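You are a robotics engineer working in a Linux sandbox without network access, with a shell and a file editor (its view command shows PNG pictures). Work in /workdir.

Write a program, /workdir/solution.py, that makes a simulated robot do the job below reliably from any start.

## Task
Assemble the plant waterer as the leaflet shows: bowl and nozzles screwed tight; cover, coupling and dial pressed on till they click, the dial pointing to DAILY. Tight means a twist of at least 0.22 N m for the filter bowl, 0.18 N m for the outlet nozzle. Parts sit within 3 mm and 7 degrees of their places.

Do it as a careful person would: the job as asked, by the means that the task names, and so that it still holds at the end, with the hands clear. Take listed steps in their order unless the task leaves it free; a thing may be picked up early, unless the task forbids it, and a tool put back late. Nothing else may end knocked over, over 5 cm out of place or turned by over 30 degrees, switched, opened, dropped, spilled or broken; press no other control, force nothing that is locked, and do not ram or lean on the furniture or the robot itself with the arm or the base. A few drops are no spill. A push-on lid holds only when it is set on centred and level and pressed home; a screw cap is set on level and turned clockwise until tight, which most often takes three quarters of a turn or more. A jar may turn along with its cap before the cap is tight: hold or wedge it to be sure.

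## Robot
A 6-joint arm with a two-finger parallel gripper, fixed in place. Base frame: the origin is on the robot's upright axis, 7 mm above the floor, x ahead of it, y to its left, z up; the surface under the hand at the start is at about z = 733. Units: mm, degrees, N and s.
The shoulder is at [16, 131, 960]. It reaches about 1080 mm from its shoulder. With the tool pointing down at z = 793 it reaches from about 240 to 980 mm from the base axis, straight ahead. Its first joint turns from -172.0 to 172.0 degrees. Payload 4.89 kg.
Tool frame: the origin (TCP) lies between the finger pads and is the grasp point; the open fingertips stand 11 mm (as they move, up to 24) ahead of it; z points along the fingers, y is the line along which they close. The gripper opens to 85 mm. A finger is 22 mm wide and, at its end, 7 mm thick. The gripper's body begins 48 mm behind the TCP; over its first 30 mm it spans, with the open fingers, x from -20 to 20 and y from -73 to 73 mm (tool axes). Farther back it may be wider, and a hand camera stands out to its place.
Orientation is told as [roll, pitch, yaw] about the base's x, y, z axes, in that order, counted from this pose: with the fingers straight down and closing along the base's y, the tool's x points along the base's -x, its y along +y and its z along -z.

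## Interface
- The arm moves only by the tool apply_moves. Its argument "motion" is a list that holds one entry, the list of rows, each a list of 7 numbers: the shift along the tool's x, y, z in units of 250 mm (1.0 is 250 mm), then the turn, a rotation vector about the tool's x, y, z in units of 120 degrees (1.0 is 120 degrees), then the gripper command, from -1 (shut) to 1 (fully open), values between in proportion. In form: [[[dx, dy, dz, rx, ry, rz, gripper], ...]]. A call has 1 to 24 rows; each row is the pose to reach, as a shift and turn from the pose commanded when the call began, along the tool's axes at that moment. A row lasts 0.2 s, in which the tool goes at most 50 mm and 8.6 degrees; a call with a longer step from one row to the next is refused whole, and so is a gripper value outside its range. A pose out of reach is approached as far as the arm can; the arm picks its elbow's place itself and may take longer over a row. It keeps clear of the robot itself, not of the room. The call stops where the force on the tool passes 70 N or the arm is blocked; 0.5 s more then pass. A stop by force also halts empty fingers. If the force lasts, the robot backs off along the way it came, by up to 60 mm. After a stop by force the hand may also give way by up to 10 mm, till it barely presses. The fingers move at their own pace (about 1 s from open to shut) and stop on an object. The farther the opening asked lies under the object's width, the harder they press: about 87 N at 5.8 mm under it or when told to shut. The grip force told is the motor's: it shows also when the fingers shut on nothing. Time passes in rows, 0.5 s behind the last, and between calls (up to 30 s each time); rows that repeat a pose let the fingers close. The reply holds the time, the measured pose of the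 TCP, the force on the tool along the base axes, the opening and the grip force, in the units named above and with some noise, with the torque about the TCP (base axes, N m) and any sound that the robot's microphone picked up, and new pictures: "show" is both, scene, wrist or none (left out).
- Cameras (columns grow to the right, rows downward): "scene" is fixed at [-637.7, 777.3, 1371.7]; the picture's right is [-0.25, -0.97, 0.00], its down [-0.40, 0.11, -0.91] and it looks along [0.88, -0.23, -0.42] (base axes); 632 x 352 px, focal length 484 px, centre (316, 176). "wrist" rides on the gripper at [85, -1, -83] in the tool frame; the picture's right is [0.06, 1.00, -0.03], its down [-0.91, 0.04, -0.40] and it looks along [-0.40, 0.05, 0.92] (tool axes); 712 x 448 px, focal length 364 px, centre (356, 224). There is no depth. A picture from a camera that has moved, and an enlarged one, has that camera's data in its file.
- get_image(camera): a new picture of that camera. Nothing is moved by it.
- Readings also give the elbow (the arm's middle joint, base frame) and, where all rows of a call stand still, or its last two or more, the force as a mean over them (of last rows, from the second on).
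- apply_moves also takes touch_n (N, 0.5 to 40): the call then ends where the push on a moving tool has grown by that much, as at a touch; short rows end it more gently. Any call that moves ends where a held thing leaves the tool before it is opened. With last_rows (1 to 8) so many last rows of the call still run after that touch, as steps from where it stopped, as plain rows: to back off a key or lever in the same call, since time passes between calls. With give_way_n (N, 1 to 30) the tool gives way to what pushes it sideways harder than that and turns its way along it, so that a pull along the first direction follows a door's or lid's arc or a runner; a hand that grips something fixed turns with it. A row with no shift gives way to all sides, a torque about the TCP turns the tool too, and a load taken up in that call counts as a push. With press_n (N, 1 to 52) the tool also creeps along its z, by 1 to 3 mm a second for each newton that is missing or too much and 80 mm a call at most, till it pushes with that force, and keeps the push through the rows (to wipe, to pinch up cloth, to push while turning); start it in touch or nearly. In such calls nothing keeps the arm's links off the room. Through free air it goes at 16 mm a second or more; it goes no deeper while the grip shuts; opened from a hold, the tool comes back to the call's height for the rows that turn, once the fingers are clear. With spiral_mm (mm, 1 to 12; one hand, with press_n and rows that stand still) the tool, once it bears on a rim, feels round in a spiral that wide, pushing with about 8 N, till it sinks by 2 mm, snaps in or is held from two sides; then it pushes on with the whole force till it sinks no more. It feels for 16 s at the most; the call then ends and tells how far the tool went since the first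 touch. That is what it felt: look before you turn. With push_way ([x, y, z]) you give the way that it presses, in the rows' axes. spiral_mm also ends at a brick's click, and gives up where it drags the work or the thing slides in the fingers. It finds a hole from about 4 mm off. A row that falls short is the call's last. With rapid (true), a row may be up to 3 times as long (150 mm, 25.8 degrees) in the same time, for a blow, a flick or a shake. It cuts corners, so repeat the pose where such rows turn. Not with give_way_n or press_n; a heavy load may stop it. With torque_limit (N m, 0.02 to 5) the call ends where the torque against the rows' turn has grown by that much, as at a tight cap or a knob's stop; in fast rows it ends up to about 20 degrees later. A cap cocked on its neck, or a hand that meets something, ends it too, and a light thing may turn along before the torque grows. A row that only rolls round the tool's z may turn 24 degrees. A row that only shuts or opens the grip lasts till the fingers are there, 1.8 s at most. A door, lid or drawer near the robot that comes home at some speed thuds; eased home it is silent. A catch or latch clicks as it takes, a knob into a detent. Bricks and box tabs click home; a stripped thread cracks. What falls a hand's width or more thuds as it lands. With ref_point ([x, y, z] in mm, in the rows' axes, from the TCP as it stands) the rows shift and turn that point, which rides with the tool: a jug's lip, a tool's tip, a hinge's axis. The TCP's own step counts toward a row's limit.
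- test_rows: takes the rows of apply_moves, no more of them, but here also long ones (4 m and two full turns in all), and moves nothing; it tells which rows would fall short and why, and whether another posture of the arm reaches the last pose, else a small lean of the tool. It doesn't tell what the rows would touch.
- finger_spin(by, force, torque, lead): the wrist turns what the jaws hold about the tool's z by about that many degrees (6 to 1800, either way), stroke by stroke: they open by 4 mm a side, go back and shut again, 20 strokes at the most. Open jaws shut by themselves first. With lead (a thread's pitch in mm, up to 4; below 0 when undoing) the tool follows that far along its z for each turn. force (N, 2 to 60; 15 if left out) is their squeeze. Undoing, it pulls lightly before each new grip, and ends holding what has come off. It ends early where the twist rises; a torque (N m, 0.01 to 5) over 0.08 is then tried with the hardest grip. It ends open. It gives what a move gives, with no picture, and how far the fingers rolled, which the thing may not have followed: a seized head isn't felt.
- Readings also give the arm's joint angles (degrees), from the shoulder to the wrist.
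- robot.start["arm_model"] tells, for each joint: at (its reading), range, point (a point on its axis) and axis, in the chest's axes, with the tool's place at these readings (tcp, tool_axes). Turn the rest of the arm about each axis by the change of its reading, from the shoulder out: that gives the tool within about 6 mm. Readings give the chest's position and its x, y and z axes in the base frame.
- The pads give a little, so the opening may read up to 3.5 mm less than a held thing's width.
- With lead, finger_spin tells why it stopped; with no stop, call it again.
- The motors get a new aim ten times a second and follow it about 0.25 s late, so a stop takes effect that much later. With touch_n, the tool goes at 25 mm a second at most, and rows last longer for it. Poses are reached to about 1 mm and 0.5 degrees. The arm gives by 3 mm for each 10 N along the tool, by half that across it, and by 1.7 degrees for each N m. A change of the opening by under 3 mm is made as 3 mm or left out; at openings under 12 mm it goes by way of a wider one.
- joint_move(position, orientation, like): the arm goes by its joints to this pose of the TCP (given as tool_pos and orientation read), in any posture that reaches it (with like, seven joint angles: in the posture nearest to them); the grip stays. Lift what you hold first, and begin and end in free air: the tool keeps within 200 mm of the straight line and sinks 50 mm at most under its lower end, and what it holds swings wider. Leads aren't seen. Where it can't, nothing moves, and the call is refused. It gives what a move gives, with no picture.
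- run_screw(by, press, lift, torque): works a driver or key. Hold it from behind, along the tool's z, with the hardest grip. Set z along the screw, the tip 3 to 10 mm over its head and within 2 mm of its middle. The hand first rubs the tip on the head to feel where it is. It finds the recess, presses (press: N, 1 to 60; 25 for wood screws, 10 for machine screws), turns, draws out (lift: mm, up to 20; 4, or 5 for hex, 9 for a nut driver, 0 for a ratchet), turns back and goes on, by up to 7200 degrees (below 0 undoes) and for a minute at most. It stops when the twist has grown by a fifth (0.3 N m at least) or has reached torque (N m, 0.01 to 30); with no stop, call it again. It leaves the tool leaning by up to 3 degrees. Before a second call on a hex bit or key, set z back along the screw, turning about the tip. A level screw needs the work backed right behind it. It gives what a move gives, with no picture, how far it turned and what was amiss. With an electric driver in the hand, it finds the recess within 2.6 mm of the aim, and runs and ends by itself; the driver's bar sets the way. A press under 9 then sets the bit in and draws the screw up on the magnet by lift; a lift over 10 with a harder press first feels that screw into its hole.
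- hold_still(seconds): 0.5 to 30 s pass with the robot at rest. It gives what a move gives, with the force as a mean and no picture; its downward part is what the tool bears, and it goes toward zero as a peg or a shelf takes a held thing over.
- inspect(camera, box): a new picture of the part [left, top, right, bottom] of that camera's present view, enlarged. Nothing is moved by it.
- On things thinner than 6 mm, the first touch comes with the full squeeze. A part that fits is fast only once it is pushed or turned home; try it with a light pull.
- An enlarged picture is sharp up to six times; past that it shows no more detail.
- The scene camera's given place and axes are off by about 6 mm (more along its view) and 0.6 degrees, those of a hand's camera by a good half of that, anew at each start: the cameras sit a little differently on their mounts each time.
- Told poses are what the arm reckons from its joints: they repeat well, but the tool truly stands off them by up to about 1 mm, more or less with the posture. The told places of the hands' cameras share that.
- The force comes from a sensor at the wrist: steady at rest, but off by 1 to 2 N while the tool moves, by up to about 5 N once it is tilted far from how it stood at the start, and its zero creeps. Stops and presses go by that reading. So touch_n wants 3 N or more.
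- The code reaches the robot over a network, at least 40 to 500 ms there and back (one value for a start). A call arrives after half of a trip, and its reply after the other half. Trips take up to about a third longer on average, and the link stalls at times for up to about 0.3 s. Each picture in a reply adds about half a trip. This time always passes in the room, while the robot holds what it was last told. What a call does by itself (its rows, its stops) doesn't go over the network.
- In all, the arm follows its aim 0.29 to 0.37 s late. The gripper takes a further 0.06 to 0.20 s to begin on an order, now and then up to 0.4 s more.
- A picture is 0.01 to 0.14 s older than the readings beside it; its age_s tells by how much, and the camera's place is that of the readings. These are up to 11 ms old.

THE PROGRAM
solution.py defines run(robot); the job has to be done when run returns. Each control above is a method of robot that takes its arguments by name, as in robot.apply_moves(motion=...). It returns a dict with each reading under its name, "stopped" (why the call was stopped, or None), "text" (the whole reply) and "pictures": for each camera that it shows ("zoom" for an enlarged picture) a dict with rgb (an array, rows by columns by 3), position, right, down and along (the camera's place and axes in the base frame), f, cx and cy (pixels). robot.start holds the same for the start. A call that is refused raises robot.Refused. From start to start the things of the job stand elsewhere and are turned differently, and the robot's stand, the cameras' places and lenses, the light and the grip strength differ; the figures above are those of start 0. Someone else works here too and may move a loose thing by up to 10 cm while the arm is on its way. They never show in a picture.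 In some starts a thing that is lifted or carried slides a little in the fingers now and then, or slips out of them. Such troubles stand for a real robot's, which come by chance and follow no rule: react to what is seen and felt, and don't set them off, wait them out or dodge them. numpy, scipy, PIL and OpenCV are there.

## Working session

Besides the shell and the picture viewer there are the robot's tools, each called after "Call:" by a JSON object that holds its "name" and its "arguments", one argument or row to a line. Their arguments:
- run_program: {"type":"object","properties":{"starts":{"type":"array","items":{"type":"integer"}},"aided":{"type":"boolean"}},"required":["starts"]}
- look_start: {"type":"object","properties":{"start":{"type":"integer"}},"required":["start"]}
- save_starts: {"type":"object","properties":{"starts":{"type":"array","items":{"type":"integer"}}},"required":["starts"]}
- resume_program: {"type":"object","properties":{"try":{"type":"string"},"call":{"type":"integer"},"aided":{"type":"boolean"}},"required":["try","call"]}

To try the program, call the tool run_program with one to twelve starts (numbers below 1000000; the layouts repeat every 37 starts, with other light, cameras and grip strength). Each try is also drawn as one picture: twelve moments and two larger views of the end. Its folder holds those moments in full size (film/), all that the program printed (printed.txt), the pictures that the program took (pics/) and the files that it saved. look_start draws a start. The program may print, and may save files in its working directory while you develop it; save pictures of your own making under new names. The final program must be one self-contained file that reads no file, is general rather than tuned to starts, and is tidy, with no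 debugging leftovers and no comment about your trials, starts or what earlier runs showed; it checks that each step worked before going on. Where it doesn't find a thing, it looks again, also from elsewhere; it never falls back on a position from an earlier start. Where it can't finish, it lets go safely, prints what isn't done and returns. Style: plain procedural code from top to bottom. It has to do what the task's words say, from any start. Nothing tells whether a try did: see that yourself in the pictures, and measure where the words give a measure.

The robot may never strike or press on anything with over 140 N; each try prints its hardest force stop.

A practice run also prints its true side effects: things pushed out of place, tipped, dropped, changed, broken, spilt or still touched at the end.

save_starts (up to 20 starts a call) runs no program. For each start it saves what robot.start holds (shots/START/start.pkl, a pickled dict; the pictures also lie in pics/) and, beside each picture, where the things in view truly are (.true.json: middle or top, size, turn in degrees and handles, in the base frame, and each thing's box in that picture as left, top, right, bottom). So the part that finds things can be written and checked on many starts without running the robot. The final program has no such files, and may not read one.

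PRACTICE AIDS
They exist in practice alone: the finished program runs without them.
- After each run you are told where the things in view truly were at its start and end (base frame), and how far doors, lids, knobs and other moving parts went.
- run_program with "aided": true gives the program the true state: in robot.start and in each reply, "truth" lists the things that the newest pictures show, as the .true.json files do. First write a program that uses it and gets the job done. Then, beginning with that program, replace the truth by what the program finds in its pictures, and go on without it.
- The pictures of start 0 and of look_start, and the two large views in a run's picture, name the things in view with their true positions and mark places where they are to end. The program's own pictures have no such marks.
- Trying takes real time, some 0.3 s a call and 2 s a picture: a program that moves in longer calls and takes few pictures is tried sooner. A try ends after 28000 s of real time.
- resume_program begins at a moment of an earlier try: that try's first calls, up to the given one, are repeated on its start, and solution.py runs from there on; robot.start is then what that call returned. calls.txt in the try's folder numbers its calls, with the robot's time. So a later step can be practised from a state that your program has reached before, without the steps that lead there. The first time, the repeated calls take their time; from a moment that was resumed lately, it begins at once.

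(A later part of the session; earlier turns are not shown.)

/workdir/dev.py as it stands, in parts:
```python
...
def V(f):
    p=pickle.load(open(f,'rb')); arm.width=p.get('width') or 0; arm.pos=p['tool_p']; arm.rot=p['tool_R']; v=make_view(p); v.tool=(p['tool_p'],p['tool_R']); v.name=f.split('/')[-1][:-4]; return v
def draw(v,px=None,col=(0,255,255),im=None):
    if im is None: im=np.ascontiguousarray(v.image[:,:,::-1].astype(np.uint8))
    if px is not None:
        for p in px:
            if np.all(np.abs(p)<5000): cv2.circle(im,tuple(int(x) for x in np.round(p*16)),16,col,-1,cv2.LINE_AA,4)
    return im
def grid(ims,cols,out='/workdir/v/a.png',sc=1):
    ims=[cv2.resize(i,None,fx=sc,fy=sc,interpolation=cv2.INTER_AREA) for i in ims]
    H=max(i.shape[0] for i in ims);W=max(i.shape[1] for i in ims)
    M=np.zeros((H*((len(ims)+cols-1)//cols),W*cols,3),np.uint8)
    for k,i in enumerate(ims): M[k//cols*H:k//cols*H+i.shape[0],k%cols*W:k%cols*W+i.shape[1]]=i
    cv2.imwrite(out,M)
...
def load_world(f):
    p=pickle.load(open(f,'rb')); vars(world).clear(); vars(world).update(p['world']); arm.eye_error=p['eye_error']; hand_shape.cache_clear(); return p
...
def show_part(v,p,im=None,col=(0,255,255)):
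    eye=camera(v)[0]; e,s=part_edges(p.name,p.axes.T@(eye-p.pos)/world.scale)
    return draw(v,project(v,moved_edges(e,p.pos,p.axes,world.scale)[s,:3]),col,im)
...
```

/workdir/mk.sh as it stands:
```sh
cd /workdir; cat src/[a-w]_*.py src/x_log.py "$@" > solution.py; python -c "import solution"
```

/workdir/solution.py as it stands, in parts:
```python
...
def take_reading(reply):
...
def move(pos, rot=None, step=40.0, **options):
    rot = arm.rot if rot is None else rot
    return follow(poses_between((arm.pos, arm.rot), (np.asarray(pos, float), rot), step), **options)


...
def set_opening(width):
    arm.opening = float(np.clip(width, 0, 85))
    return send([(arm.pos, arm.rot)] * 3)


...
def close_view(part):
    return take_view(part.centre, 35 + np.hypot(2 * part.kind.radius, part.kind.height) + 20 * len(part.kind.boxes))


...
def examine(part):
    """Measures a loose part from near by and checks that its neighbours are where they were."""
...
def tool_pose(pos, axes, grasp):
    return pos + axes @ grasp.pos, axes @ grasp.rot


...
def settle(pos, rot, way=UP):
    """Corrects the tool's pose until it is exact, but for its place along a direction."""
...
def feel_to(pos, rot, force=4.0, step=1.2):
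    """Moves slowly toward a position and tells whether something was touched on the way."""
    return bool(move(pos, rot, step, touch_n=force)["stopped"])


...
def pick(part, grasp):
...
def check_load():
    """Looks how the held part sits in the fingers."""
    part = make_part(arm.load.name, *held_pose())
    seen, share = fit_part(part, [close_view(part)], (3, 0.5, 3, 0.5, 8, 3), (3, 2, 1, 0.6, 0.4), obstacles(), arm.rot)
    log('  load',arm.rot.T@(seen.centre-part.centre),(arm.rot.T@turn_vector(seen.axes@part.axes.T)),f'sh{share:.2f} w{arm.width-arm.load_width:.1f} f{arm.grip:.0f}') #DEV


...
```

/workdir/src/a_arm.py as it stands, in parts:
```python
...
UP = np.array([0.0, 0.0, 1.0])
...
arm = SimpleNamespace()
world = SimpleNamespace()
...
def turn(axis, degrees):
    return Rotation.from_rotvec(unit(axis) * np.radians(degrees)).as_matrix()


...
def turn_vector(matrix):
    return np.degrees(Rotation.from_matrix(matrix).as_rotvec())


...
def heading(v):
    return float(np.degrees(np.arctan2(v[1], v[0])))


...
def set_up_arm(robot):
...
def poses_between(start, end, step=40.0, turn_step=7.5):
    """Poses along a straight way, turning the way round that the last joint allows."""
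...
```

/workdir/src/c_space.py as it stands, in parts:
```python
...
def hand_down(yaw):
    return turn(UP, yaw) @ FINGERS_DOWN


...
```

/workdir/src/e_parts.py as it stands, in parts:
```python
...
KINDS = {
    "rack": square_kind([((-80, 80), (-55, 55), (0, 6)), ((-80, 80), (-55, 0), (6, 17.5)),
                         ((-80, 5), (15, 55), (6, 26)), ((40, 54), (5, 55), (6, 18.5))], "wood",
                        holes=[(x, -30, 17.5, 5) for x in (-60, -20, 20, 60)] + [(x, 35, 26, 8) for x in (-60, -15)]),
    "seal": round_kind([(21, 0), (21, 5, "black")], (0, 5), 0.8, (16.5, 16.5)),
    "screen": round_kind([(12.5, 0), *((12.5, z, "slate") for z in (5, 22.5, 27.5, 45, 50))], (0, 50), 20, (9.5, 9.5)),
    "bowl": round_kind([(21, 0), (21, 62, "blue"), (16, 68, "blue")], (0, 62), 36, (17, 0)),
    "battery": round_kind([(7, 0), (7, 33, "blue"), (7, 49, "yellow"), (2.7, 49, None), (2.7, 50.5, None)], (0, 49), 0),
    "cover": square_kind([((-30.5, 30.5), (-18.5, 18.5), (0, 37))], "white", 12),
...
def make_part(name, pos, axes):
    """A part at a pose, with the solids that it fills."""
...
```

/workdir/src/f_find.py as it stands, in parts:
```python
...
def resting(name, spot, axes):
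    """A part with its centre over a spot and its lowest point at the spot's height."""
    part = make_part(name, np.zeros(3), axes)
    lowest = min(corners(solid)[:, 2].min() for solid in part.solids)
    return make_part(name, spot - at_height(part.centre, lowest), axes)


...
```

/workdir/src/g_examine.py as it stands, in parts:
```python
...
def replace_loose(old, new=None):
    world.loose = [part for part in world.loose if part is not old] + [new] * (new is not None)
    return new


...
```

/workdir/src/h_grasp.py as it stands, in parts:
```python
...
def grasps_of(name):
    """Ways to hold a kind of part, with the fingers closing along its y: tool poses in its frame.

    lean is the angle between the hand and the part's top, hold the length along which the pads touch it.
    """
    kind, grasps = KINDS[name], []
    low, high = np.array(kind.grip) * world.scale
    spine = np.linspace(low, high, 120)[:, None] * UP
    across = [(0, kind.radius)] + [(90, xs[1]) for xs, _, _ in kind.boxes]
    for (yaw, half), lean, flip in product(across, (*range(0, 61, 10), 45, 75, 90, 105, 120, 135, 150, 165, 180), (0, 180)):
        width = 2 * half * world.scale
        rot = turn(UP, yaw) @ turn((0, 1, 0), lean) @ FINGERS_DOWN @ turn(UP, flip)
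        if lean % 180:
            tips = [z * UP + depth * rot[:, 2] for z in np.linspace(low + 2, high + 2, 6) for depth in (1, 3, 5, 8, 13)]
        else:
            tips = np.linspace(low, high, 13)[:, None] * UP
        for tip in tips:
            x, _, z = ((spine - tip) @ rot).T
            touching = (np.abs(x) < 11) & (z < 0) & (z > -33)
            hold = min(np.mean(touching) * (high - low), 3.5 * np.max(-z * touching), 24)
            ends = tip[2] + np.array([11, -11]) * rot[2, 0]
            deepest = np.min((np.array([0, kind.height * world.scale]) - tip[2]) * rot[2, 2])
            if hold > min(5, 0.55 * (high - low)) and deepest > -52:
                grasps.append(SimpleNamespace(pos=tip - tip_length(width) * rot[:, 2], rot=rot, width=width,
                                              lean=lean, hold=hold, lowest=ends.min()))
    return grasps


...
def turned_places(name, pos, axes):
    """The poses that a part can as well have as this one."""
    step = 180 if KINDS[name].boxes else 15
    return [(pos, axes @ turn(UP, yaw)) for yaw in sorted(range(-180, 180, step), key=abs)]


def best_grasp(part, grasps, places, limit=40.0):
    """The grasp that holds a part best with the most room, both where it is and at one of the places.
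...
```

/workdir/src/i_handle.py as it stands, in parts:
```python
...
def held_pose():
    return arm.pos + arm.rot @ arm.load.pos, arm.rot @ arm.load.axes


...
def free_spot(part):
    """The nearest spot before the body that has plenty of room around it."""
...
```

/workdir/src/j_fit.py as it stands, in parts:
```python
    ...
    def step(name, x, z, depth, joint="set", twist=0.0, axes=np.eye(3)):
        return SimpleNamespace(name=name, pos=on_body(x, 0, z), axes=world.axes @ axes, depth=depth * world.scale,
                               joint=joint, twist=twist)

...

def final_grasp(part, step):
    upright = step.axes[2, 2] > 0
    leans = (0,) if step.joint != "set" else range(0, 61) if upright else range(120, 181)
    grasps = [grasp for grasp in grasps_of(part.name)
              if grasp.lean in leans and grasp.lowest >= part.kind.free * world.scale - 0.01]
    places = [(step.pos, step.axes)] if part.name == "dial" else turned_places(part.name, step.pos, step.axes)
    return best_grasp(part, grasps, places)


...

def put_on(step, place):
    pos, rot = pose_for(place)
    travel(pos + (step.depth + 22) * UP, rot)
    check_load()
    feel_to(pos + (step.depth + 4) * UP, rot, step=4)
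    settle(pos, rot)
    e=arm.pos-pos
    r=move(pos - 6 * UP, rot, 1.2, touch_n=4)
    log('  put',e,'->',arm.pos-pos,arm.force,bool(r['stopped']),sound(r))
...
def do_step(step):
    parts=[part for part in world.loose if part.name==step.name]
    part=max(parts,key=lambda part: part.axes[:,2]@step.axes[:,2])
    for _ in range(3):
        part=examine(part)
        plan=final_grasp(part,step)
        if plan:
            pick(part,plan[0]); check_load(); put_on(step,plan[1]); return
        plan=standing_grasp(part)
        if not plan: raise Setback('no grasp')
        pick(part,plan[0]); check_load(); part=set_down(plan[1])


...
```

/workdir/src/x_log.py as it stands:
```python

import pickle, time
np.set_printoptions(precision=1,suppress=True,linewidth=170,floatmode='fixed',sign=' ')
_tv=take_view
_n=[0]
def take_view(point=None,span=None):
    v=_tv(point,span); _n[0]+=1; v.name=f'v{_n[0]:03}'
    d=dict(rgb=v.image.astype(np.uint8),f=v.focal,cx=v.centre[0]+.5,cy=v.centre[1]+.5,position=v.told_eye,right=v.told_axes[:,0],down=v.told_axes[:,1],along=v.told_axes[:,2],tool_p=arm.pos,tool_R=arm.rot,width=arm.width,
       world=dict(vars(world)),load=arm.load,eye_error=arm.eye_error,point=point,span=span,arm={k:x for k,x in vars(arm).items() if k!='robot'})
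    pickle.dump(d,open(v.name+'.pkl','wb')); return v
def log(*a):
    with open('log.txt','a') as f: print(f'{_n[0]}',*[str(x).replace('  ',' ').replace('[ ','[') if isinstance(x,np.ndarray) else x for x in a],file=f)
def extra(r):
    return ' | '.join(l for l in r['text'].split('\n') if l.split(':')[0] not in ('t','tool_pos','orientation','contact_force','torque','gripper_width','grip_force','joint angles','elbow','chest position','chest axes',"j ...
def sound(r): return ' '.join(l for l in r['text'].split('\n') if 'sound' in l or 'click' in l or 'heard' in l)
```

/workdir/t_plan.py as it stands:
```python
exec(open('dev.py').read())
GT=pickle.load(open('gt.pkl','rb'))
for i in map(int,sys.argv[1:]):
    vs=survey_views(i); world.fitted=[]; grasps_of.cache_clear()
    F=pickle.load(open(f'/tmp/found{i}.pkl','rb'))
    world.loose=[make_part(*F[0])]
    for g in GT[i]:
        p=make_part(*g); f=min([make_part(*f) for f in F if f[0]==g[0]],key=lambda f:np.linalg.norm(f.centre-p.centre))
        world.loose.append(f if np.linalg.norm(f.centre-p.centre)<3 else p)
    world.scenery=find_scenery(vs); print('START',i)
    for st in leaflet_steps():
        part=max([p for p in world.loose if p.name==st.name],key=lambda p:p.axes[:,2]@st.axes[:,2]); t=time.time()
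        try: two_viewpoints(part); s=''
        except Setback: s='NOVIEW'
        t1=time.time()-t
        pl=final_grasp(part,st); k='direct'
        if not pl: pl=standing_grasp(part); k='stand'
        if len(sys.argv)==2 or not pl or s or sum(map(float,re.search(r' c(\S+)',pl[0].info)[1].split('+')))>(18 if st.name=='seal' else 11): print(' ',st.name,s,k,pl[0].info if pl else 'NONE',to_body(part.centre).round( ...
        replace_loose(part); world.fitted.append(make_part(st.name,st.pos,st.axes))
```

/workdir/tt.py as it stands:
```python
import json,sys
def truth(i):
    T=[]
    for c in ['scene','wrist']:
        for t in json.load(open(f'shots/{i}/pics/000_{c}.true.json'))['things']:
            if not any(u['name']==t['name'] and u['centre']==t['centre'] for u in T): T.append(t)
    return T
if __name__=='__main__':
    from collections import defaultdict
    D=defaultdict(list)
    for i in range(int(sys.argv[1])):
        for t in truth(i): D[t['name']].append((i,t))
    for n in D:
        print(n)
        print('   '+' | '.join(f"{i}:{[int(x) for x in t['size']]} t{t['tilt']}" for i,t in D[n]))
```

```bash
cd /workdir && python - <<'E'
s=open('src/h_grasp.py').read()
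s=s.replace("lean=lean, hold=hold, lowest=ends.min()))","lean=lean, hold=hold, lowest=ends.min(), highest=ends.max()))")
s=s.replace("tips = np.linspace(low, high, 13)[:, None] * UP","tips = np.linspace(low, high, 13 + int(high - low) // 2)[:, None] * UP")
s=s.replace("np.linspace(low + 2, high + 2, 6) for depth in (1, 3, 5, 8, 13)]","np.linspace(low - 2, high + 2, 5 + int(high - low) // 7)\n                    for depth in (1, 3, 5, 8, 13)]")
open('src/h_grasp.py','w').write(s)
s=open('src/e_parts.py').read()
s=s.replace('(2.7, 50.5, None)], (0, 49), 0)','(2.7, 50.5, None)], (0, 49), 38)')
open('src/e_parts.py','w').write(s)
s=open('src/j_fit.py').read()
a=s.index('def final_grasp'); b=s.index('def put_on')
s=s[:a]+'''def from_above(name, upright, lean, free):
    """The grasps that lean no more than this and leave so much of a standing part's lower end free."""
    height = KINDS[name].height * world.scale
    if upright:
        return [grasp for grasp in grasps_of(name) if grasp.lean <= lean and grasp.lowest > free]
    return [grasp for grasp in grasps_of(name) if 180 - grasp.lean <= lean and height - grasp.highest > free]


def final_grasp(part, step):
    grasps = from_above(part.name, step.axes[2, 2] > 0, 60 * (step.joint == "set"), part.kind.free * world.scale)
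    places = [(step.pos, step.axes)] if part.name == "dial" else turned_places(part.name, step.pos, step.axes)
    return best_grasp(part, grasps, places)


def standing_grasp(part):
    return best_grasp(part, from_above(part.name, True, 60, 1.5), turned_places(part.name, free_spot(part), world.axes))


def laying_grasp(part, top_first):
    """A grasp to lay a part on a free spot, with its top or its foot toward the robot."""
    spot = free_spot(part)
    lying = resting(part.name, spot, turn(UP, heading(spot - arm.root) + 180 * top_first) @ turn((0, 1, 0), 90))
    return best_grasp(part, grasps_of(part.name), turned_places(part.name, lying.pos, lying.axes))


'''+s[b:]
s=s.replace("plan=standing_grasp(part)\n","plan=standing_grasp(part) or laying_grasp(part,True)\n")
open('src/j_fit.py','w').write(s)
s=open('t_plan.py').read()
s=s.replace("k='stand'\n","""k='stand'
        if not pl:
            pl=laying_grasp(part,True); k='lay'
            if pl:
                part=replace_loose(part,make_part(part.name,*pl[1])); p2=standing_grasp(part); k+=' ('+(p2[0].info if p2 else 'THEN NONE')+')'
""").replace("or s or","or s or k[0]=='l' or")
open('t_plan.py','w').write(s)
E
sh mk.sh; (python t_plan.py 0 1 2 3 4 5 > /tmp/o1 2>&1 & python t_plan.py 6 7 8 9 10 11 > /tmp/o2 2>&1; wait); cat /tmp/o1 /tmp/o2
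```

```text
START 0
  nozzle  lay (lean60 hold15 low4.2 play4 c3.3+0.1+0.0 roll-0) lean90 hold20 low-2.1 play4 c2.2+0.0+0.0 roll-0 [ 380. -150.   12.] t0.1 0.8
START 1
  seal  direct lean0 hold3 low1.7 play4 c14.7+1.6+3.3 roll0 [-209.   -5.   20.] t0.1 1.4
  nozzle  lay (lean60 hold16 low2.6 play4 c3.1+0.5+0.1 roll-0) lean90 hold21 low-0.6 play4 c2.0+0.0+0.0 roll-0 [ 320. -150.   12.] t0.1 0.8
  coupling  lay (lean60 hold21 low3.4 play4 c2.5+0.0+0.0 roll-0) lean90 hold22 low0.1 play4 c2.0+0.0+0.0 roll0 [-250. -200.   14.] t0.2 1.4
START 2
  blue dripper  stand lean60 hold7 low9.0 play2 c9.1+8.5+0.0 roll0 [-76. -59.  10.] t0.4 9.7
  nozzle  lay (lean60 hold15 low4.2 play4 c3.3+0.1+0.0 roll-0) lean105 hold20 low-0.4 play4 c2.2+0.0+0.0 roll-0 [-250. -150.   12.] t0.3 1.0
  nozzle  lay (lean60 hold15 low4.2 play4 c3.3+0.1+0.0 roll-0) lean90 hold20 low-2.1 play4 c2.2+0.0+0.0 roll-0 [ 410. -150.   12.] t0.1 0.9
START 3
  nozzle  lay (lean60 hold16 low2.5 play4 c3.1+0.6+0.2 roll0) lean120 hold8 low-2.8 play2 c6.3+11.9+0.0 roll-10 [-190. -150.   12.] t0.1 1.0
START 4
  seal  direct lean0 hold3 low1.7 play4 c14.9+0.3+3.5 roll0 [-262.  103.   20.] t0.1 1.5
START 5
  nozzle  lay (lean60 hold15 low4.1 play4 c3.3+0.1+0.0 roll-0) lean90 hold20 low-2.1 play4 c2.1+0.0+0.0 roll0 [-130. -175.   12.] t0.2 1.1
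  nozzle  lay (lean60 hold15 low4.1 play4 c3.3+0.1+0.0 roll-0) lean105 hold20 low-0.4 play4 c2.3+0.0+0.0 roll-0 [-130. -175.   12.] t0.2 0.9
  nozzle  lay (lean60 hold15 low4.1 play4 c3.3+0.1+0.0 roll-0) lean105 hold20 low-0.4 play4 c2.2+0.0+0.0 roll-0 [-220. -150.   12.] t0.1 0.9
  nozzle  lay (lean60 hold15 low4.1 play4 c3.3+0.1+0.0 roll-0) lean90 hold11 low-9.4 play2 c5.5+4.1+0.0 roll-20 [ 350. -150.   12.] t0.2 2.2
  coupling  lay (lean60 hold21 low3.8 play4 c2.5+0.0+0.0 roll-0) lean105 hold22 low2.1 play4 c2.0+0.0+0.0 roll-0 [-220. -150.   14.] t0.1 1.0
START 6
  nozzle  lay (lean60 hold15 low3.9 play4 c3.3+0.3+0.0 roll-0) lean120 hold18 low4.3 play4 c2.8+0.0+0.0 roll-0 [-250. -150.   12.] t0.2 1.1
START 7
  seal  direct lean0 hold3 low1.7 play4 c15.1+0.3+3.5 roll0 [-252.  -85.   19.] t0.1 1.1
START 8
  seal  direct lean0 hold3 low1.7 play4 c15.0+0.0+3.5 roll0 [-195.  135.   20.] t0.1 1.4
START 9
  nozzle  lay (lean60 hold15 low4.5 play4 c3.3+0.0+0.0 roll0) lean105 hold19 low-0.8 play4 c3.3+0.1+0.0 roll10 [ -40. -150.   13.] t0.3 1.4
  nozzle  lay (lean60 hold15 low4.5 play4 c3.3+0.0+0.0 roll-0) lean90 hold20 low-1.9 play4 c2.1+0.0+0.0 roll-0 [ 140. -150.   13.] t0.2 1.0
START 10
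  seal  direct lean0 hold3 low1.7 play4 c15.0+0.7+3.5 roll0 [-306.   72.   19.] t0.1 1.3
  nozzle  lay (lean60 hold12 low3.3 play4 c4.1+0.0+0.0 roll0) lean90 hold18 low-0.8 play4 c3.1+0.0+0.0 roll10 [ 410. -150.   12.] t0.1 0.8
  nozzle  lay (lean60 hold12 low3.3 play4 c4.1+0.0+0.0 roll-0) lean90 hold20 low-0.8 play4 c2.1+0.0+0.0 roll0 [ 410. -150.   12.] t0.2 1.0
  coupling  stand lean50 hold8 low10.4 play4 c7.2+3.0+3.3 roll-10 [123. 116.  14.] t0.2 0.9
START 11
  seal  direct lean0 hold3 low1.7 play4 c15.0+0.1+3.6 roll0 [-293.   89.   20.] t0.1 1.3
  nozzle  lay (lean60 hold12 low3.3 play4 c4.0+0.0+0.0 roll-0) lean90 hold21 low-0.7 play4 c2.1+0.0+0.0 roll-0 [ 410. -150.   12.] t0.1 0.8
  nozzle  lay (lean60 hold12 low3.3 play4 c4.0+0.0+0.0 roll-0) lean90 hold21 low-0.7 play4 c2.1+0.0+0.0 roll-0 [ 410. -150.   12.] t0.2 0.9
  coupling  lay (lean60 hold21 low3.2 play4 c2.5+0.0+0.0 roll-0) lean120 hold21 low3.9 play4 c2.5+0.0+0.0 roll-0 [ 410. -150.   14.] t0.3 1.2
```

Call:
{"name": "run_program", "arguments": {
  "starts": [0]
}}

```text
start 0: the program ran to its end; ended at 230 s after 126 calls; force stops 0; side effects: none; picture: runs/008_start0/film.png
truly, at the start (base frame, mm): filter seal middle [412.0, 618.0, 754.0], turned -49.0 degrees; filter screen middle [948.0, 225.0, 758.0], turned 31.0 degrees; timer battery middle [293.0, 435.0, 758.0], turned 11.0 degrees; timer battery middle [347.0, 700.0, 764.0], turned -49.0 degrees; blue dripper middle [508.0, 395.0, 743.0], turned -148.0 degrees; red dripper middle [548.0, 693.0, 743.0], turned 65.0 degrees; yellow dripper middle [633.0, 476.0, 743.0], turned -7.0 degrees; white dripper middle [517.0, 778.0, 743.0], turned -15.0 degrees; filter bowl middle [886.0, 282.0, 754.0], turned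 -28.0 degrees; battery cover middle [788.0, 350.0, 751.0], turned -53.0 degrees; timer dial middle [842.0, 54.0, 742.0], turned 101.0 degrees; hose coupling middle [188.0, 722.0, 748.0], turned 5.0 degrees; outlet nozzle middle [649.0, 542.0, 746.0], turned -61.0 degrees; outlet nozzle middle [917.0, 119.0, 746.0], turned 136.0 degrees; outlet nozzle middle [696.0, 419.0, 746.0], turned -58.0 degrees; outlet nozzle middle [520.0, 269.0, 746.0], turned 114.0 degrees
truly, at the end (base frame, mm): filter seal middle [412.0, 618.0, 754.0], turned -50.0 degrees; filter screen middle [978.0, 243.0, 745.0], turned 175.0 degrees; timer battery middle [293.0, 435.0, 758.0], turned 11.0 degrees; timer battery middle [347.0, 700.0, 764.0], turned -49.0 degrees; blue dripper middle [508.0, 395.0, 743.0], turned -148.0 degrees; red dripper middle [548.0, 693.0, 743.0], turned 65.0 degrees; white dripper middle [517.0, 778.0, 743.0], turned -15.0 degrees; filter bowl middle [893.0, 296.0, 754.0], turned 63.0 degrees; battery cover middle [788.0, 350.0, 751.0], turned -53.0 degrees; timer dial middle [842.0, 54.0, 742.0], turned 101.0 degrees; hose coupling middle [188.0, 722.0, 748.0], turned 5.0 degrees; outlet nozzle middle [649.0, 542.0, 746.0], turned -61.0 degrees; outlet nozzle middle [917.0, 119.0, 746.0], turned 136.0 degrees; outlet nozzle middle [696.0, 419.0, 746.0], turned -58.0 degrees; outlet nozzle middle [520.0, 269.0, 746.0], turned 114.0 degrees; plastic plant pot middle [1183.0, 353.0, 795.0], turned -45.0 degrees
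```

```bash
cd /workdir && cat runs/008_start0/log.txt; cat runs/008_start0/printed.txt | tail; sed -n 60,130p runs/008_start0/calls.txt | cut -c1-150 | awk 'NR%1==0' | head -50
```

```text
27 17 0.977
31 examine seal m0.86 sh0.81 [0.4 -0.4 0.1] z 18.2 tilt 0
32 pick lean0 hold3 low1.7 play4 c14.2+0.0+3.3 roll0 pre [0.4 0.6 -0.0] sh0.92
32   grip w-1.4 f1 err [-0.1 0.2 -0.6] F [0.0 -0.9 0.0] 
33   load [-0.6 0.1 -0.9] [-0.0 1.0 -0.0] sh0.11 w-1.8 f0
34   load [-0.3 0.1 -0.2] [0.0 1.0 -0.0] sh0.24 w-1.8 f0
34   put [-0.1 -0.2 16.4] -> [0.1 -0.0 -2.6] [-1.0 -0.7 -0.1] True 
36   seat [0.7 -0.1 0.2] 3.2 sh0.29
40 examine screen m0.63 sh0.92 [1.4 -0.2 -0.9] z -0.9 tilt 0
41 pick lean0 hold24 low20.4 play4 c1.7+0.0+0.0 roll-0 pre [0.1 -0.1 -0.0] sh0.88
41   grip w-0.8 f59 err [-0.4 -0.0 0.6] F [0.5 -0.2 0.2] 
42   load [-1.1 -0.1 -0.1] [0.1 -0.1 0.0] sh0.47 w-0.8 f23
42 SETBACK the arm was stopped on its way: stopped in row 5: the held thing left the tool; the commanded pose is now the measured one
60 84.5 s apply_moves
61 85.8 s apply_moves
62 85.9 s get_image
63 117.0 s apply_moves
64 119.5 s apply_moves
65 119.6 s get_image
66 119.8 s inspect
67 125.4 s apply_moves
68 127.1 s apply_moves
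69 127.2 s get_image
70 127.3 s inspect
71 130.8 s apply_moves
72 136.3 s apply_moves
73 138.2 s apply_moves
74 139.7 s apply_moves
75 139.8 s inspect
76 142.0 s apply_moves
77 143.3 s apply_moves
78 144.6 s apply_moves
79 145.9 s apply_moves
80 147.2 s apply_moves
81 149.7 s apply_moves
82 151.4 s apply_moves
83 152.9 s apply_moves
84 155.2 s apply_moves
85 155.3 s inspect
86 157.0 s apply_moves
87 161.3 s apply_moves
88 162.6 s apply_moves
89 162.7 s inspect
90 164.9 s apply_moves
91 166.2 s apply_moves
92 167.5 s apply_moves
93 168.8 s apply_moves
94 170.1 s apply_moves
95 174.3 s apply_moves
96 176.0 s apply_moves
97 178.3 s apply_moves
98 180.0 s apply_moves
99 183.5 s apply_moves
100 183.6 s inspect
101 189.2 s apply_moves
102 190.9 s apply_moves
103 191.0 s inspect
104 195.0 s apply_moves
105 196.3 s apply_moves
106 196.4 s get_image
107 196.5 s inspect
108 202.2 s apply_moves
109 204.5 s apply_moves
```

```bash
cd /workdir && cat > sv.py <<'E'
# sv.py run cols scale n...
exec(open('dev.py').read())
r=glob.glob(f'runs/{sys.argv[1]}*')[0] if not sys.argv[1][-1]=='/' else 'runs/'+sys.argv[1]; ims=[]
for n in sys.argv[4:]:
    f=f'{r}/v{int(n):03}.pkl'; p=pickle.load(open(f,'rb')); vars(arm).update(p['arm']); load_world(f); v=V(f); im=draw(v)
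    if arm.load: im=show_part(v,make_part(arm.load.name,*held_pose()),im)
    cv2.putText(im,n,(5,30),0,1,(0,255,255),2); ims.append(im)
grid(ims,int(sys.argv[2]),sc=float(sys.argv[3]))
E
python sv.py 008 2 0.8 32 33 41 42; tail -20 runs/008_start0/calls.txt | tr '\n' ';'; du -sh runs/008_start0; df -h /workdir | tail -1
```

```text
107 196.5 s inspect;108 202.2 s apply_moves;109 204.5 s apply_moves;110 204.6 s get_image;111 204.7 s inspect;112 207.4 s apply_moves;113 211.8 s apply_moves;114 213.3 s apply_moves;115 213.4 s inspect;116 215.0 s apply_moves;117 218.9 s apply_moves;118 220.2 s apply_moves;119 221.5 s apply_moves;120 222.8 s apply_moves;121 224.1 s apply_moves;122 226.0 s apply_moves;123 227.5 s apply_moves;124 228.7 s apply_moves;125 228.8 s inspect;126 230.3 s apply_moves;61M	runs/008_start0
/dev/vda        252G  2.7G   79G   4% /
```

View /workdir/v/a.png

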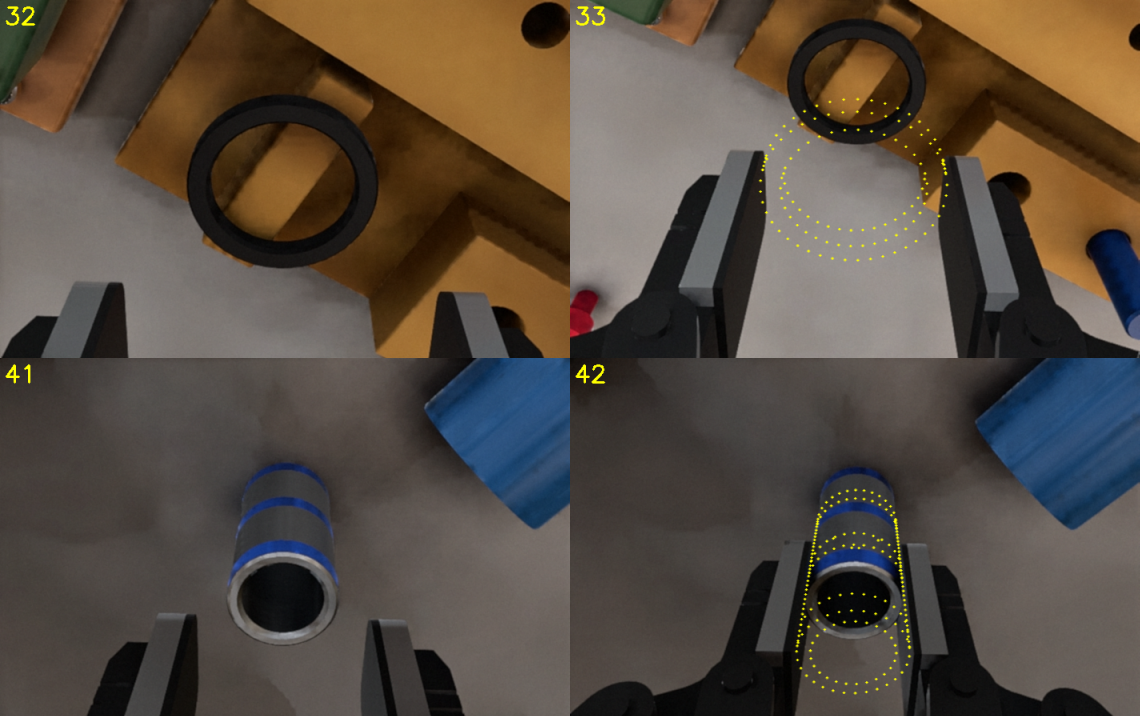

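```bash
cd /workdir && cat >> src/x_log.py <<'E'
_c=[0]
class _Proxy:
    def __init__(s,r): s.r=r; s.start=r.start; s.Refused=r.Refused
    def __getattr__(s,n):
        f=getattr(s.r,n)
        def g(**k):
            _c[0]+=1; r=f(**k)
            with open('trace.txt','a') as o: print(_c[0],n,{a:b for a,b in k.items() if a not in('motion','camera','box')} or '',len(k['motion'][0]) if 'motion' in k else '',*([r['tool_pos'],r['orientation'],r['contact_force'],r['torque'],r['gripper_width'],r['grip_force'],extra(r)] if 'tool_pos' in r else []),file=o)
            return r
        return g
_run=run
def run(robot):
    t=time.time(); _run(_Proxy(robot)); log('END wall',round(time.time()-t),'cpu',round(time.process_time()))
def restore(robot):
    import base64,zlib
    d=pickle.loads(zlib.decompress(base64.b64decode(_STATE))); vars(world).update(d['world']); vars(arm).update(d['arm']); arm.robot=robot; _c[0]=d['call']; _n[0]=d['n']
    take_reading(robot.hold_still(seconds=0.5))
E
sed -i "s/print(f'{_n\[0\]}',\*/print(f'{_n[0]}c{_c[0]}',*/; s/point=point,span=span,/point=point,span=span,call=_c[0],/" src/x_log.py
cat > res.py <<'E'
# res.py rundir view [file with _run]  -> builds solution.py for resume_program
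import sys,pickle,base64,zlib,os
from types import SimpleNamespace
p=pickle.load(open(f'runs/{sys.argv[1]}/v{int(sys.argv[2]):03}.pkl','rb'))
d=dict(world=p['world'],arm=p['arm'],call=p.get('call',0),n=int(sys.argv[2]))
open('/tmp/state.py','w').write('\n_STATE='+repr(base64.b64encode(zlib.compress(pickle.dumps(d))))+'\n')
os.system('sh mk.sh /tmp/state.py '+' '.join(sys.argv[3:])); print('call',d['call'])
E
cat > src/x5.py <<'E'
def _run(robot):
    restore(robot)
    part=[p for p in world.loose if p.name=='seal'][0]
    g,pl=final_grasp(part,world.steps[0]); pos,rot=tool_pose(part.pos,part.axes,g)
    move(pos+3*UP,rot,step=5); settle(pos,rot); feel_to(pos,rot); print(g.width,arm.pos-pos)
    for k in (2,5,8):
        set_opening(g.width-k); close_view(part); print(k,round(arm.width-g.width,1),arm.grip)
    set_opening(g.width+8); close_view(part)
    set_opening(g.width-4); print(round(arm.width-g.width,1),arm.grip)
    r=move(arm.pos+20*UP,step=5); print(round(arm.width-g.width,1),arm.grip,r['stopped']); take_view(part.centre+20*UP,70)
    move(pos,step=5); set_opening(g.width+8); move(pos+60*UP)
    part=examine([p for p in world.loose if p.name=='screen'][0])
    g,pl=final_grasp(part,world.steps[1]); pick(part,g); check_load()
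E
python res.py 008_start0 32 src/x5.py
```

```text
call 0
```

Call:
{"name": "resume_program", "arguments": {
  "try": "008_start0",
  "call": 75
}}

```text
start 0: the program ran to its end; ended at 217 s after 48 calls; force stops 0; side effects: drip screen is still touched; picture: runs/009_start0/film.png
truly, at the start (base frame, mm): filter seal middle [412.0, 618.0, 754.0], turned -49.0 degrees; filter screen middle [948.0, 225.0, 758.0], turned 31.0 degrees; timer battery middle [293.0, 435.0, 758.0], turned 11.0 degrees; timer battery middle [347.0, 700.0, 764.0], turned -49.0 degrees; blue dripper middle [508.0, 395.0, 743.0], turned -148.0 degrees; red dripper middle [548.0, 693.0, 743.0], turned 65.0 degrees; yellow dripper middle [633.0, 476.0, 743.0], turned -7.0 degrees; white dripper middle [517.0, 778.0, 743.0], turned -15.0 degrees; filter bowl middle [886.0, 282.0, 754.0], turned -28.0 degrees; battery cover middle [788.0, 350.0, 751.0], turned -53.0 degrees; timer dial middle [842.0, 54.0, 742.0], turned 101.0 degrees; hose coupling middle [188.0, 722.0, 748.0], turned 5.0 degrees; outlet nozzle middle [649.0, 542.0, 746.0], turned -61.0 degrees; outlet nozzle middle [917.0, 119.0, 746.0], turned 136.0 degrees; outlet nozzle middle [696.0, 419.0, 746.0], turned -58.0 degrees; outlet nozzle middle [520.0, 269.0, 746.0], turned 114.0 degrees
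truly, at the end (base frame, mm): filter seal middle [412.0, 618.0, 754.0], turned -50.0 degrees; filter screen middle [948.0, 225.0, 803.0], turned 31.0 degrees; timer battery middle [293.0, 435.0, 758.0], turned 11.0 degrees; timer battery middle [347.0, 700.0, 764.0], turned -49.0 degrees; blue dripper middle [508.0, 395.0, 743.0], turned -148.0 degrees; red dripper middle [548.0, 693.0, 743.0], turned 65.0 degrees; white dripper middle [517.0, 778.0, 743.0], turned -15.0 degrees; filter bowl middle [886.0, 282.0, 754.0], turned -28.0 degrees; battery cover middle [788.0, 350.0, 751.0], turned -53.0 degrees; timer dial middle [842.0, 54.0, 742.0], turned 101.0 degrees; hose coupling middle [188.0, 722.0, 748.0], turned 5.0 degrees; outlet nozzle middle [649.0, 542.0, 746.0], turned -61.0 degrees; outlet nozzle middle [917.0, 119.0, 746.0], turned 136.0 degrees; outlet nozzle middle [696.0, 419.0, 746.0], turned -58.0 degrees; outlet nozzle middle [520.0, 269.0, 746.0], turned 114.0 degrees; plastic plant pot middle [1183.0, 353.0, 795.0], turned -45.0 degrees
41.0447732986796 [ 0.4  0.4  0.0]
2 -1.4 1.4
5 -6.2 0.9
8 -9.0 1.0
-3.4 1.3
-3.4 0.0 None
```

```bash
cd /workdir && cat runs/009_start0/log.txt; tail -12 runs/009_start0/trace.txt; python sv.py 009 3 0.7 33 34 35 36 37 43
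```

```text
41c30 examine screen m0.63 sh0.86 [1.6 -0.2 -1.3] z -1.3 tilt 0
42c34 pick lean0 hold24 low20.4 play4 c1.7+0.0+0.0 roll-0 pre [0.3 -0.0 -0.0] sh0.91
42c46   grip w-0.8 f6 err [0.5 0.3 -0.5] F [-0.4 -0.1 -0.2] 
43c48   load [-1.4 0.2 0.4] [-0.2 -0.7 -0.0] sh0.88 w-0.8 f6
43c48 END wall 53 cpu 3
37 apply_moves  3 [947.1, 224.8, 813.5] [0.1, -0.3, 16.9] [-0.2, -0.9, -0.4] [0.13, -0.04, -0.01] 32.5 0.1 mean force: [-0.04, -0.72, -0.72]
38 apply_moves  3 [948.6, 225.5, 813.3] [0.1, -0.3, 16.9] [-0.3, -0.2, -0.3] [0.02, -0.04, 0.01] 32.8 0.0 mean force: [-0.26, -0.37, -0.26]
39 apply_moves  3 [948.7, 225.3, 813.5] [-0.2, 0.4, 16.7] [-0.2, -0.7, 0.1] [0.07, -0.03, -0.01] 32.8 0.2 mean force: [-0.44, -0.63, 0.08]
40 apply_moves {'touch_n': 4.0} 16 [947.5, 225.2, 779.4] [0.0, -0.2, 16.7] [-0.1, 0.3, 0.0] [-0.06, -0.01, 0.02] 32.8 0.2 mean force: [-0.23, 0.12, 0.0]
41 apply_moves  3 [948.6, 224.7, 779.7] [0.0, -0.2, 16.7] [-0.1, -0.2, -0.5] [0.0, -0.02, 0.01] 32.5 0.0 mean force: [-0.09, -0.11, -0.39]
42 apply_moves  3 [947.8, 224.9, 779.7] [0.2, 0.3, 16.7] [0.0, -0.2, -0.5] [0.02, -0.01, 0.0] 32.8 0.1 mean force: [-0.24, -0.23, -0.47]
43 apply_moves  3 [949.0, 225.8, 779.6] [0.0, -0.2, 17.2] [-0.5, -0.5, -0.6] [0.06, -0.08, 0.01] 32.8 0.5 mean force: [-0.25, -0.55, -0.59]
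44 apply_moves  3 [947.5, 225.0, 779.4] [0.0, -0.2, 16.7] [-0.6, -0.2, -0.7] [0.01, -0.09, -0.01] 32.5 0.2 mean force: [-0.72, -0.18, -0.83]
45 apply_moves {'touch_n': 4.0} 5 [947.6, 225.3, 777.4] [-0.2, 0.5, 16.7] [-0.1, 0.2, -0.2] [-0.05, -0.01, 0.02] 32.8 0.1 mean force: [-0.27, 0.04, -0.4]
46 apply_moves  3 [948.5, 225.1, 777.2] [-0.2, 0.5, 16.7] [-0.4, -0.1, -0.2] [-0.01, -0.03, 0.01] 23.6 6.2 mean force: [-0.44, -0.1, -0.22]
47 apply_moves  8 [948.6, 225.0, 822.5] [-0.2, 0.5, 16.7] [-0.4, -0.6, -0.7] [0.08, -0.04, 0.0] 23.6 5.9 mean force: [-0.3, -0.54, -0.4]
48 inspect  
```

View /workdir/v/a.png

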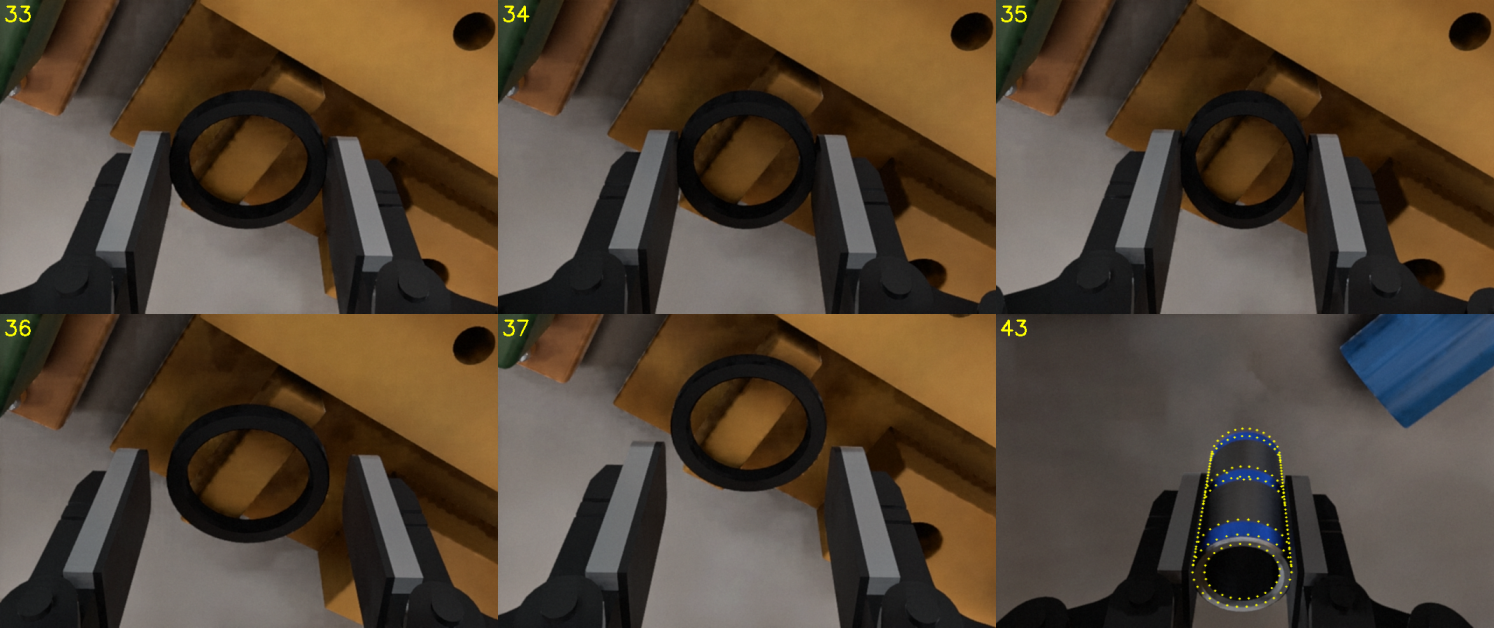

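```bash
cd /workdir && cat > src/x5.py <<'E'
def _run(robot):
    set_up_arm(robot); cmd=[arm.pos.copy(),arm.rot.copy()]
    def go(poses,**o):
        rows=[[*(cmd[1].T@(p-cmd[0])/250).tolist(),*(turn_vector(cmd[1].T@r)/120).tolist(),1.0] for p,r in poses]
        r=take_reading(robot.apply_moves(motion=[rows],**o)); cmd[:]=poses[-1]; return r
    def err(): return np.r_[arm.pos-cmd[0],turn_vector(arm.rot@cmd[1].T)]
    def f(e): return '['+' '.join(f'{x:.1f}' for x in e)+']'
    rng=np.random.default_rng(0)
    for k in range(4):
        P=np.array([560,430,950.])+rng.normal(size=3)*[60,60,5]; R=hand_down(rng.uniform(0,90))
        go(poses_between(cmd,(P,R))); s=f(err())
        for j in range(4): go([tuple(cmd)]*3); s+=f(err())
        take_reading(robot.hold_still(seconds=3)); s+='H'+f(err())
        log(s); s='  slow'
        for j in range(6): go(poses_between(cmd,(cmd[0]-UP*4,R),1.0),touch_n=4); s+=f(err())
        log(s); s='  dither'
        for j in range(3):
            P=cmd[0]; go([(P+a*np.array([np.cos(i*1.3),np.sin(i*1.3),0]),R) for i,a in enumerate(np.linspace(3,0,20))]); s+=f(err())
        log(s); s='  steps'
        for j in range(8): go([(cmd[0]+[0.3,0,0],R)]); s+=f(err()[:3])
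        log(s)
E
sh mk.sh src/x5.py
```

```text
(no output)
```

Call:
{"name": "resume_program", "arguments": {
  "try": "008_start0",
  "call": 0
}}

```text
refused: call: 1 to 126 in that try
```

```bash
cd /workdir && cat runs/010*/log.txt
```

```text
cat: 'runs/010*/log.txt': No such file or directory
```

Call:
{"name": "run_program", "arguments": {
  "starts": [0],
  "aided": true
}}

```text
start 0: the program ran to its end; ended at 165 s after 92 calls; force stops 0; side effects: none; picture: runs/010_start0/film.png
truly, at the start (base frame, mm): filter seal middle [412.0, 618.0, 754.0], turned -49.0 degrees; filter screen middle [948.0, 225.0, 758.0], turned 31.0 degrees; timer battery middle [293.0, 435.0, 758.0], turned 11.0 degrees; timer battery middle [347.0, 700.0, 764.0], turned -49.0 degrees; blue dripper middle [508.0, 395.0, 743.0], turned -148.0 degrees; red dripper middle [548.0, 693.0, 743.0], turned 65.0 degrees; yellow dripper middle [633.0, 476.0, 743.0], turned -7.0 degrees; white dripper middle [517.0, 778.0, 743.0], turned -15.0 degrees; filter bowl middle [886.0, 282.0, 754.0], turned -28.0 degrees; battery cover middle [788.0, 350.0, 751.0], turned -53.0 degrees; timer dial middle [842.0, 54.0, 742.0], turned 101.0 degrees; hose coupling middle [188.0, 722.0, 748.0], turned 5.0 degrees; outlet nozzle middle [649.0, 542.0, 746.0], turned -61.0 degrees; outlet nozzle middle [917.0, 119.0, 746.0], turned 136.0 degrees; outlet nozzle middle [696.0, 419.0, 746.0], turned -58.0 degrees; outlet nozzle middle [520.0, 269.0, 746.0], turned 114.0 degrees
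truly, at the end (base frame, mm): filter seal middle [412.0, 618.0, 754.0], turned -49.0 degrees; filter screen middle [948.0, 225.0, 758.0], turned 31.0 degrees; timer battery middle [293.0, 435.0, 758.0], turned 11.0 degrees; timer battery middle [347.0, 700.0, 764.0], turned -49.0 degrees; blue dripper middle [508.0, 395.0, 743.0], turned -148.0 degrees; red dripper middle [548.0, 693.0, 743.0], turned 65.0 degrees; yellow dripper middle [633.0, 476.0, 743.0], turned -7.0 degrees; white dripper middle [517.0, 778.0, 743.0], turned -15.0 degrees; filter bowl middle [886.0, 282.0, 754.0], turned -28.0 degrees; battery cover middle [788.0, 350.0, 751.0], turned -53.0 degrees; timer dial middle [842.0, 54.0, 742.0], turned 101.0 degrees; hose coupling middle [188.0, 722.0, 748.0], turned 5.0 degrees; outlet nozzle middle [649.0, 542.0, 746.0], turned -61.0 degrees; outlet nozzle middle [917.0, 119.0, 746.0], turned 136.0 degrees; outlet nozzle middle [696.0, 419.0, 746.0], turned -58.0 degrees; outlet nozzle middle [520.0, 269.0, 746.0], turned 114.0 degrees
```

```bash
cd /workdir && cat runs/01[01]*/log.txt
```

```text
0c6 [0.3 0.6 0.1 0.1 0.1 0.1][0.3 0.2 0.3 0.2 0.0 0.1][0.3 0.2 0.3 0.2 0.0 0.1][0.3 0.2 0.3 0.2 0.0 0.1][0.3 0.2 0.3 0.2 0.0 0.1]H[0.3 0.2 0.3 0.2 0.0 0.1]
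0c12   slow[0.3 0.0 0.3 0.2 0.0 0.1][0.1 -0.1 0.2 0.2 0.0 0.1][0.1 -0.3 -0.0 0.2 0.0 0.1][0.1 -0.2 0.1 0.2 0.0 0.1][0.1 -0.1 0.4 0.2 0.0 0.1][-0.0 -0.3 -0.0 0.2 0.0 0.1]
0c15   dither[0.1 -0.7 0.1 0.2 0.0 0.1][-0.4 0.0 0.6 0.2 0.0 0.1][-0.0 0.3 0.1 0.2 0.0 0.1]
0c23   steps[0.5 -0.2 -0.0][0.1 -0.2 -0.0][-0.2 -0.2 -0.0][-0.5 -0.2 -0.0][0.1 -0.2 -0.0][-0.2 -0.2 0.1][-0.5 -0.2 0.1][0.5 0.4 0.1]
0c29 [-0.4 0.5 0.6 0.3 -0.1 -0.1][-0.2 0.5 0.5 0.3 -0.1 -0.2][-0.3 0.5 0.5 0.3 -0.1 -0.2][-0.3 0.5 0.5 0.3 -0.1 -0.2][-0.3 0.5 0.5 0.3 -0.1 -0.2]H[-0.3 0.5 0.5 0.3 -0.1 -0.2]
0c35   slow[-0.3 0.6 0.5 0.3 -0.1 -0.2][-0.2 0.7 0.2 0.3 -0.1 -0.2][-0.2 0.7 -0.2 0.3 -0.1 -0.2][-0.3 0.5 0.7 0.3 -0.1 -0.2][-0.2 0.6 0.7 0.3 -0.1 -0.2][-0.1 0.8 0.6 0.3 -0.1 -0.2]
0c38   dither[-0.3 0.3 0.7 0.3 -0.1 -0.2][0.0 0.3 0.2 0.3 -0.1 -0.2][-0.1 -0.3 0.3 0.3 -0.1 -0.2]
0c46   steps[-0.4 -0.2 0.3][-0.7 -0.3 0.3][0.3 0.5 0.4][0.0 0.5 0.4][-0.3 0.5 0.4][0.5 0.2 0.4][0.2 0.2 0.4][-0.1 0.2 0.4]
0c52 [0.4 -0.1 0.6 0.0 -0.3 -0.0][0.4 0.1 0.5 -0.1 -0.2 0.2][0.4 0.1 0.5 -0.1 -0.2 0.2][0.4 0.1 0.5 -0.1 -0.2 0.2][0.4 0.1 0.5 -0.1 -0.2 0.2]H[0.4 0.1 0.5 -0.1 -0.2 0.2]
0c58   slow[0.5 -0.1 0.3 -0.1 -0.2 0.2][0.2 -0.2 0.2 -0.1 -0.2 0.2][0.3 -0.3 0.5 -0.1 -0.2 0.2][0.4 -0.1 0.3 -0.1 -0.2 0.2][0.5 -0.1 0.4 -0.1 -0.2 0.2][0.6 -0.1 -0.3 -0.1 -0.2 0.2]
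0c61   dither[0.5 0.0 0.1 -0.1 -0.2 0.2][-0.2 0.2 0.1 -0.1 -0.2 0.2][0.0 0.2 0.1 -0.1 -0.2 0.2]
0c69   steps[0.6 -0.4 0.2][0.3 -0.4 0.2][0.0 -0.4 0.2][-0.3 -0.4 0.2][0.1 -0.5 0.2][-0.2 -0.5 0.2][-0.5 -0.5 0.2][0.5 0.3 0.4]
0c75 [-0.1 0.0 -0.1 0.0 0.0 -0.0][0.0 0.0 -0.1 -0.0 0.1 -0.0][0.0 0.0 -0.1 -0.0 0.1 -0.0][0.0 0.0 -0.1 -0.0 0.1 -0.0][0.0 0.0 -0.1 -0.0 0.1 -0.0]H[0.0 0.0 -0.1 -0.0 0.1 -0.0]
0c81   slow[-0.1 0.1 0.5 -0.0 0.1 -0.0][0.2 0.0 0.4 -0.0 0.1 -0.0][-0.2 0.1 0.1 -0.0 0.1 -0.0][0.0 -0.1 0.1 0.0 0.0 -0.0][0.0 0.2 0.1 -0.0 0.1 -0.0][0.1 0.2 -0.3 -0.0 0.1 -0.0]
0c84   dither[0.0 0.3 -0.1 -0.0 0.1 -0.0][-0.1 0.1 0.0 -0.0 0.1 -0.0][-0.1 0.2 -0.1 -0.0 0.1 -0.0]
0c92   steps[0.6 -0.2 0.0][0.3 -0.2 0.1][0.0 -0.2 0.1][0.7 -0.4 0.1][0.4 -0.4 0.1][0.1 -0.4 0.1][-0.2 -0.4 0.1][0.6 -0.9 0.0]
0c92 END wall 73 cpu 0
```

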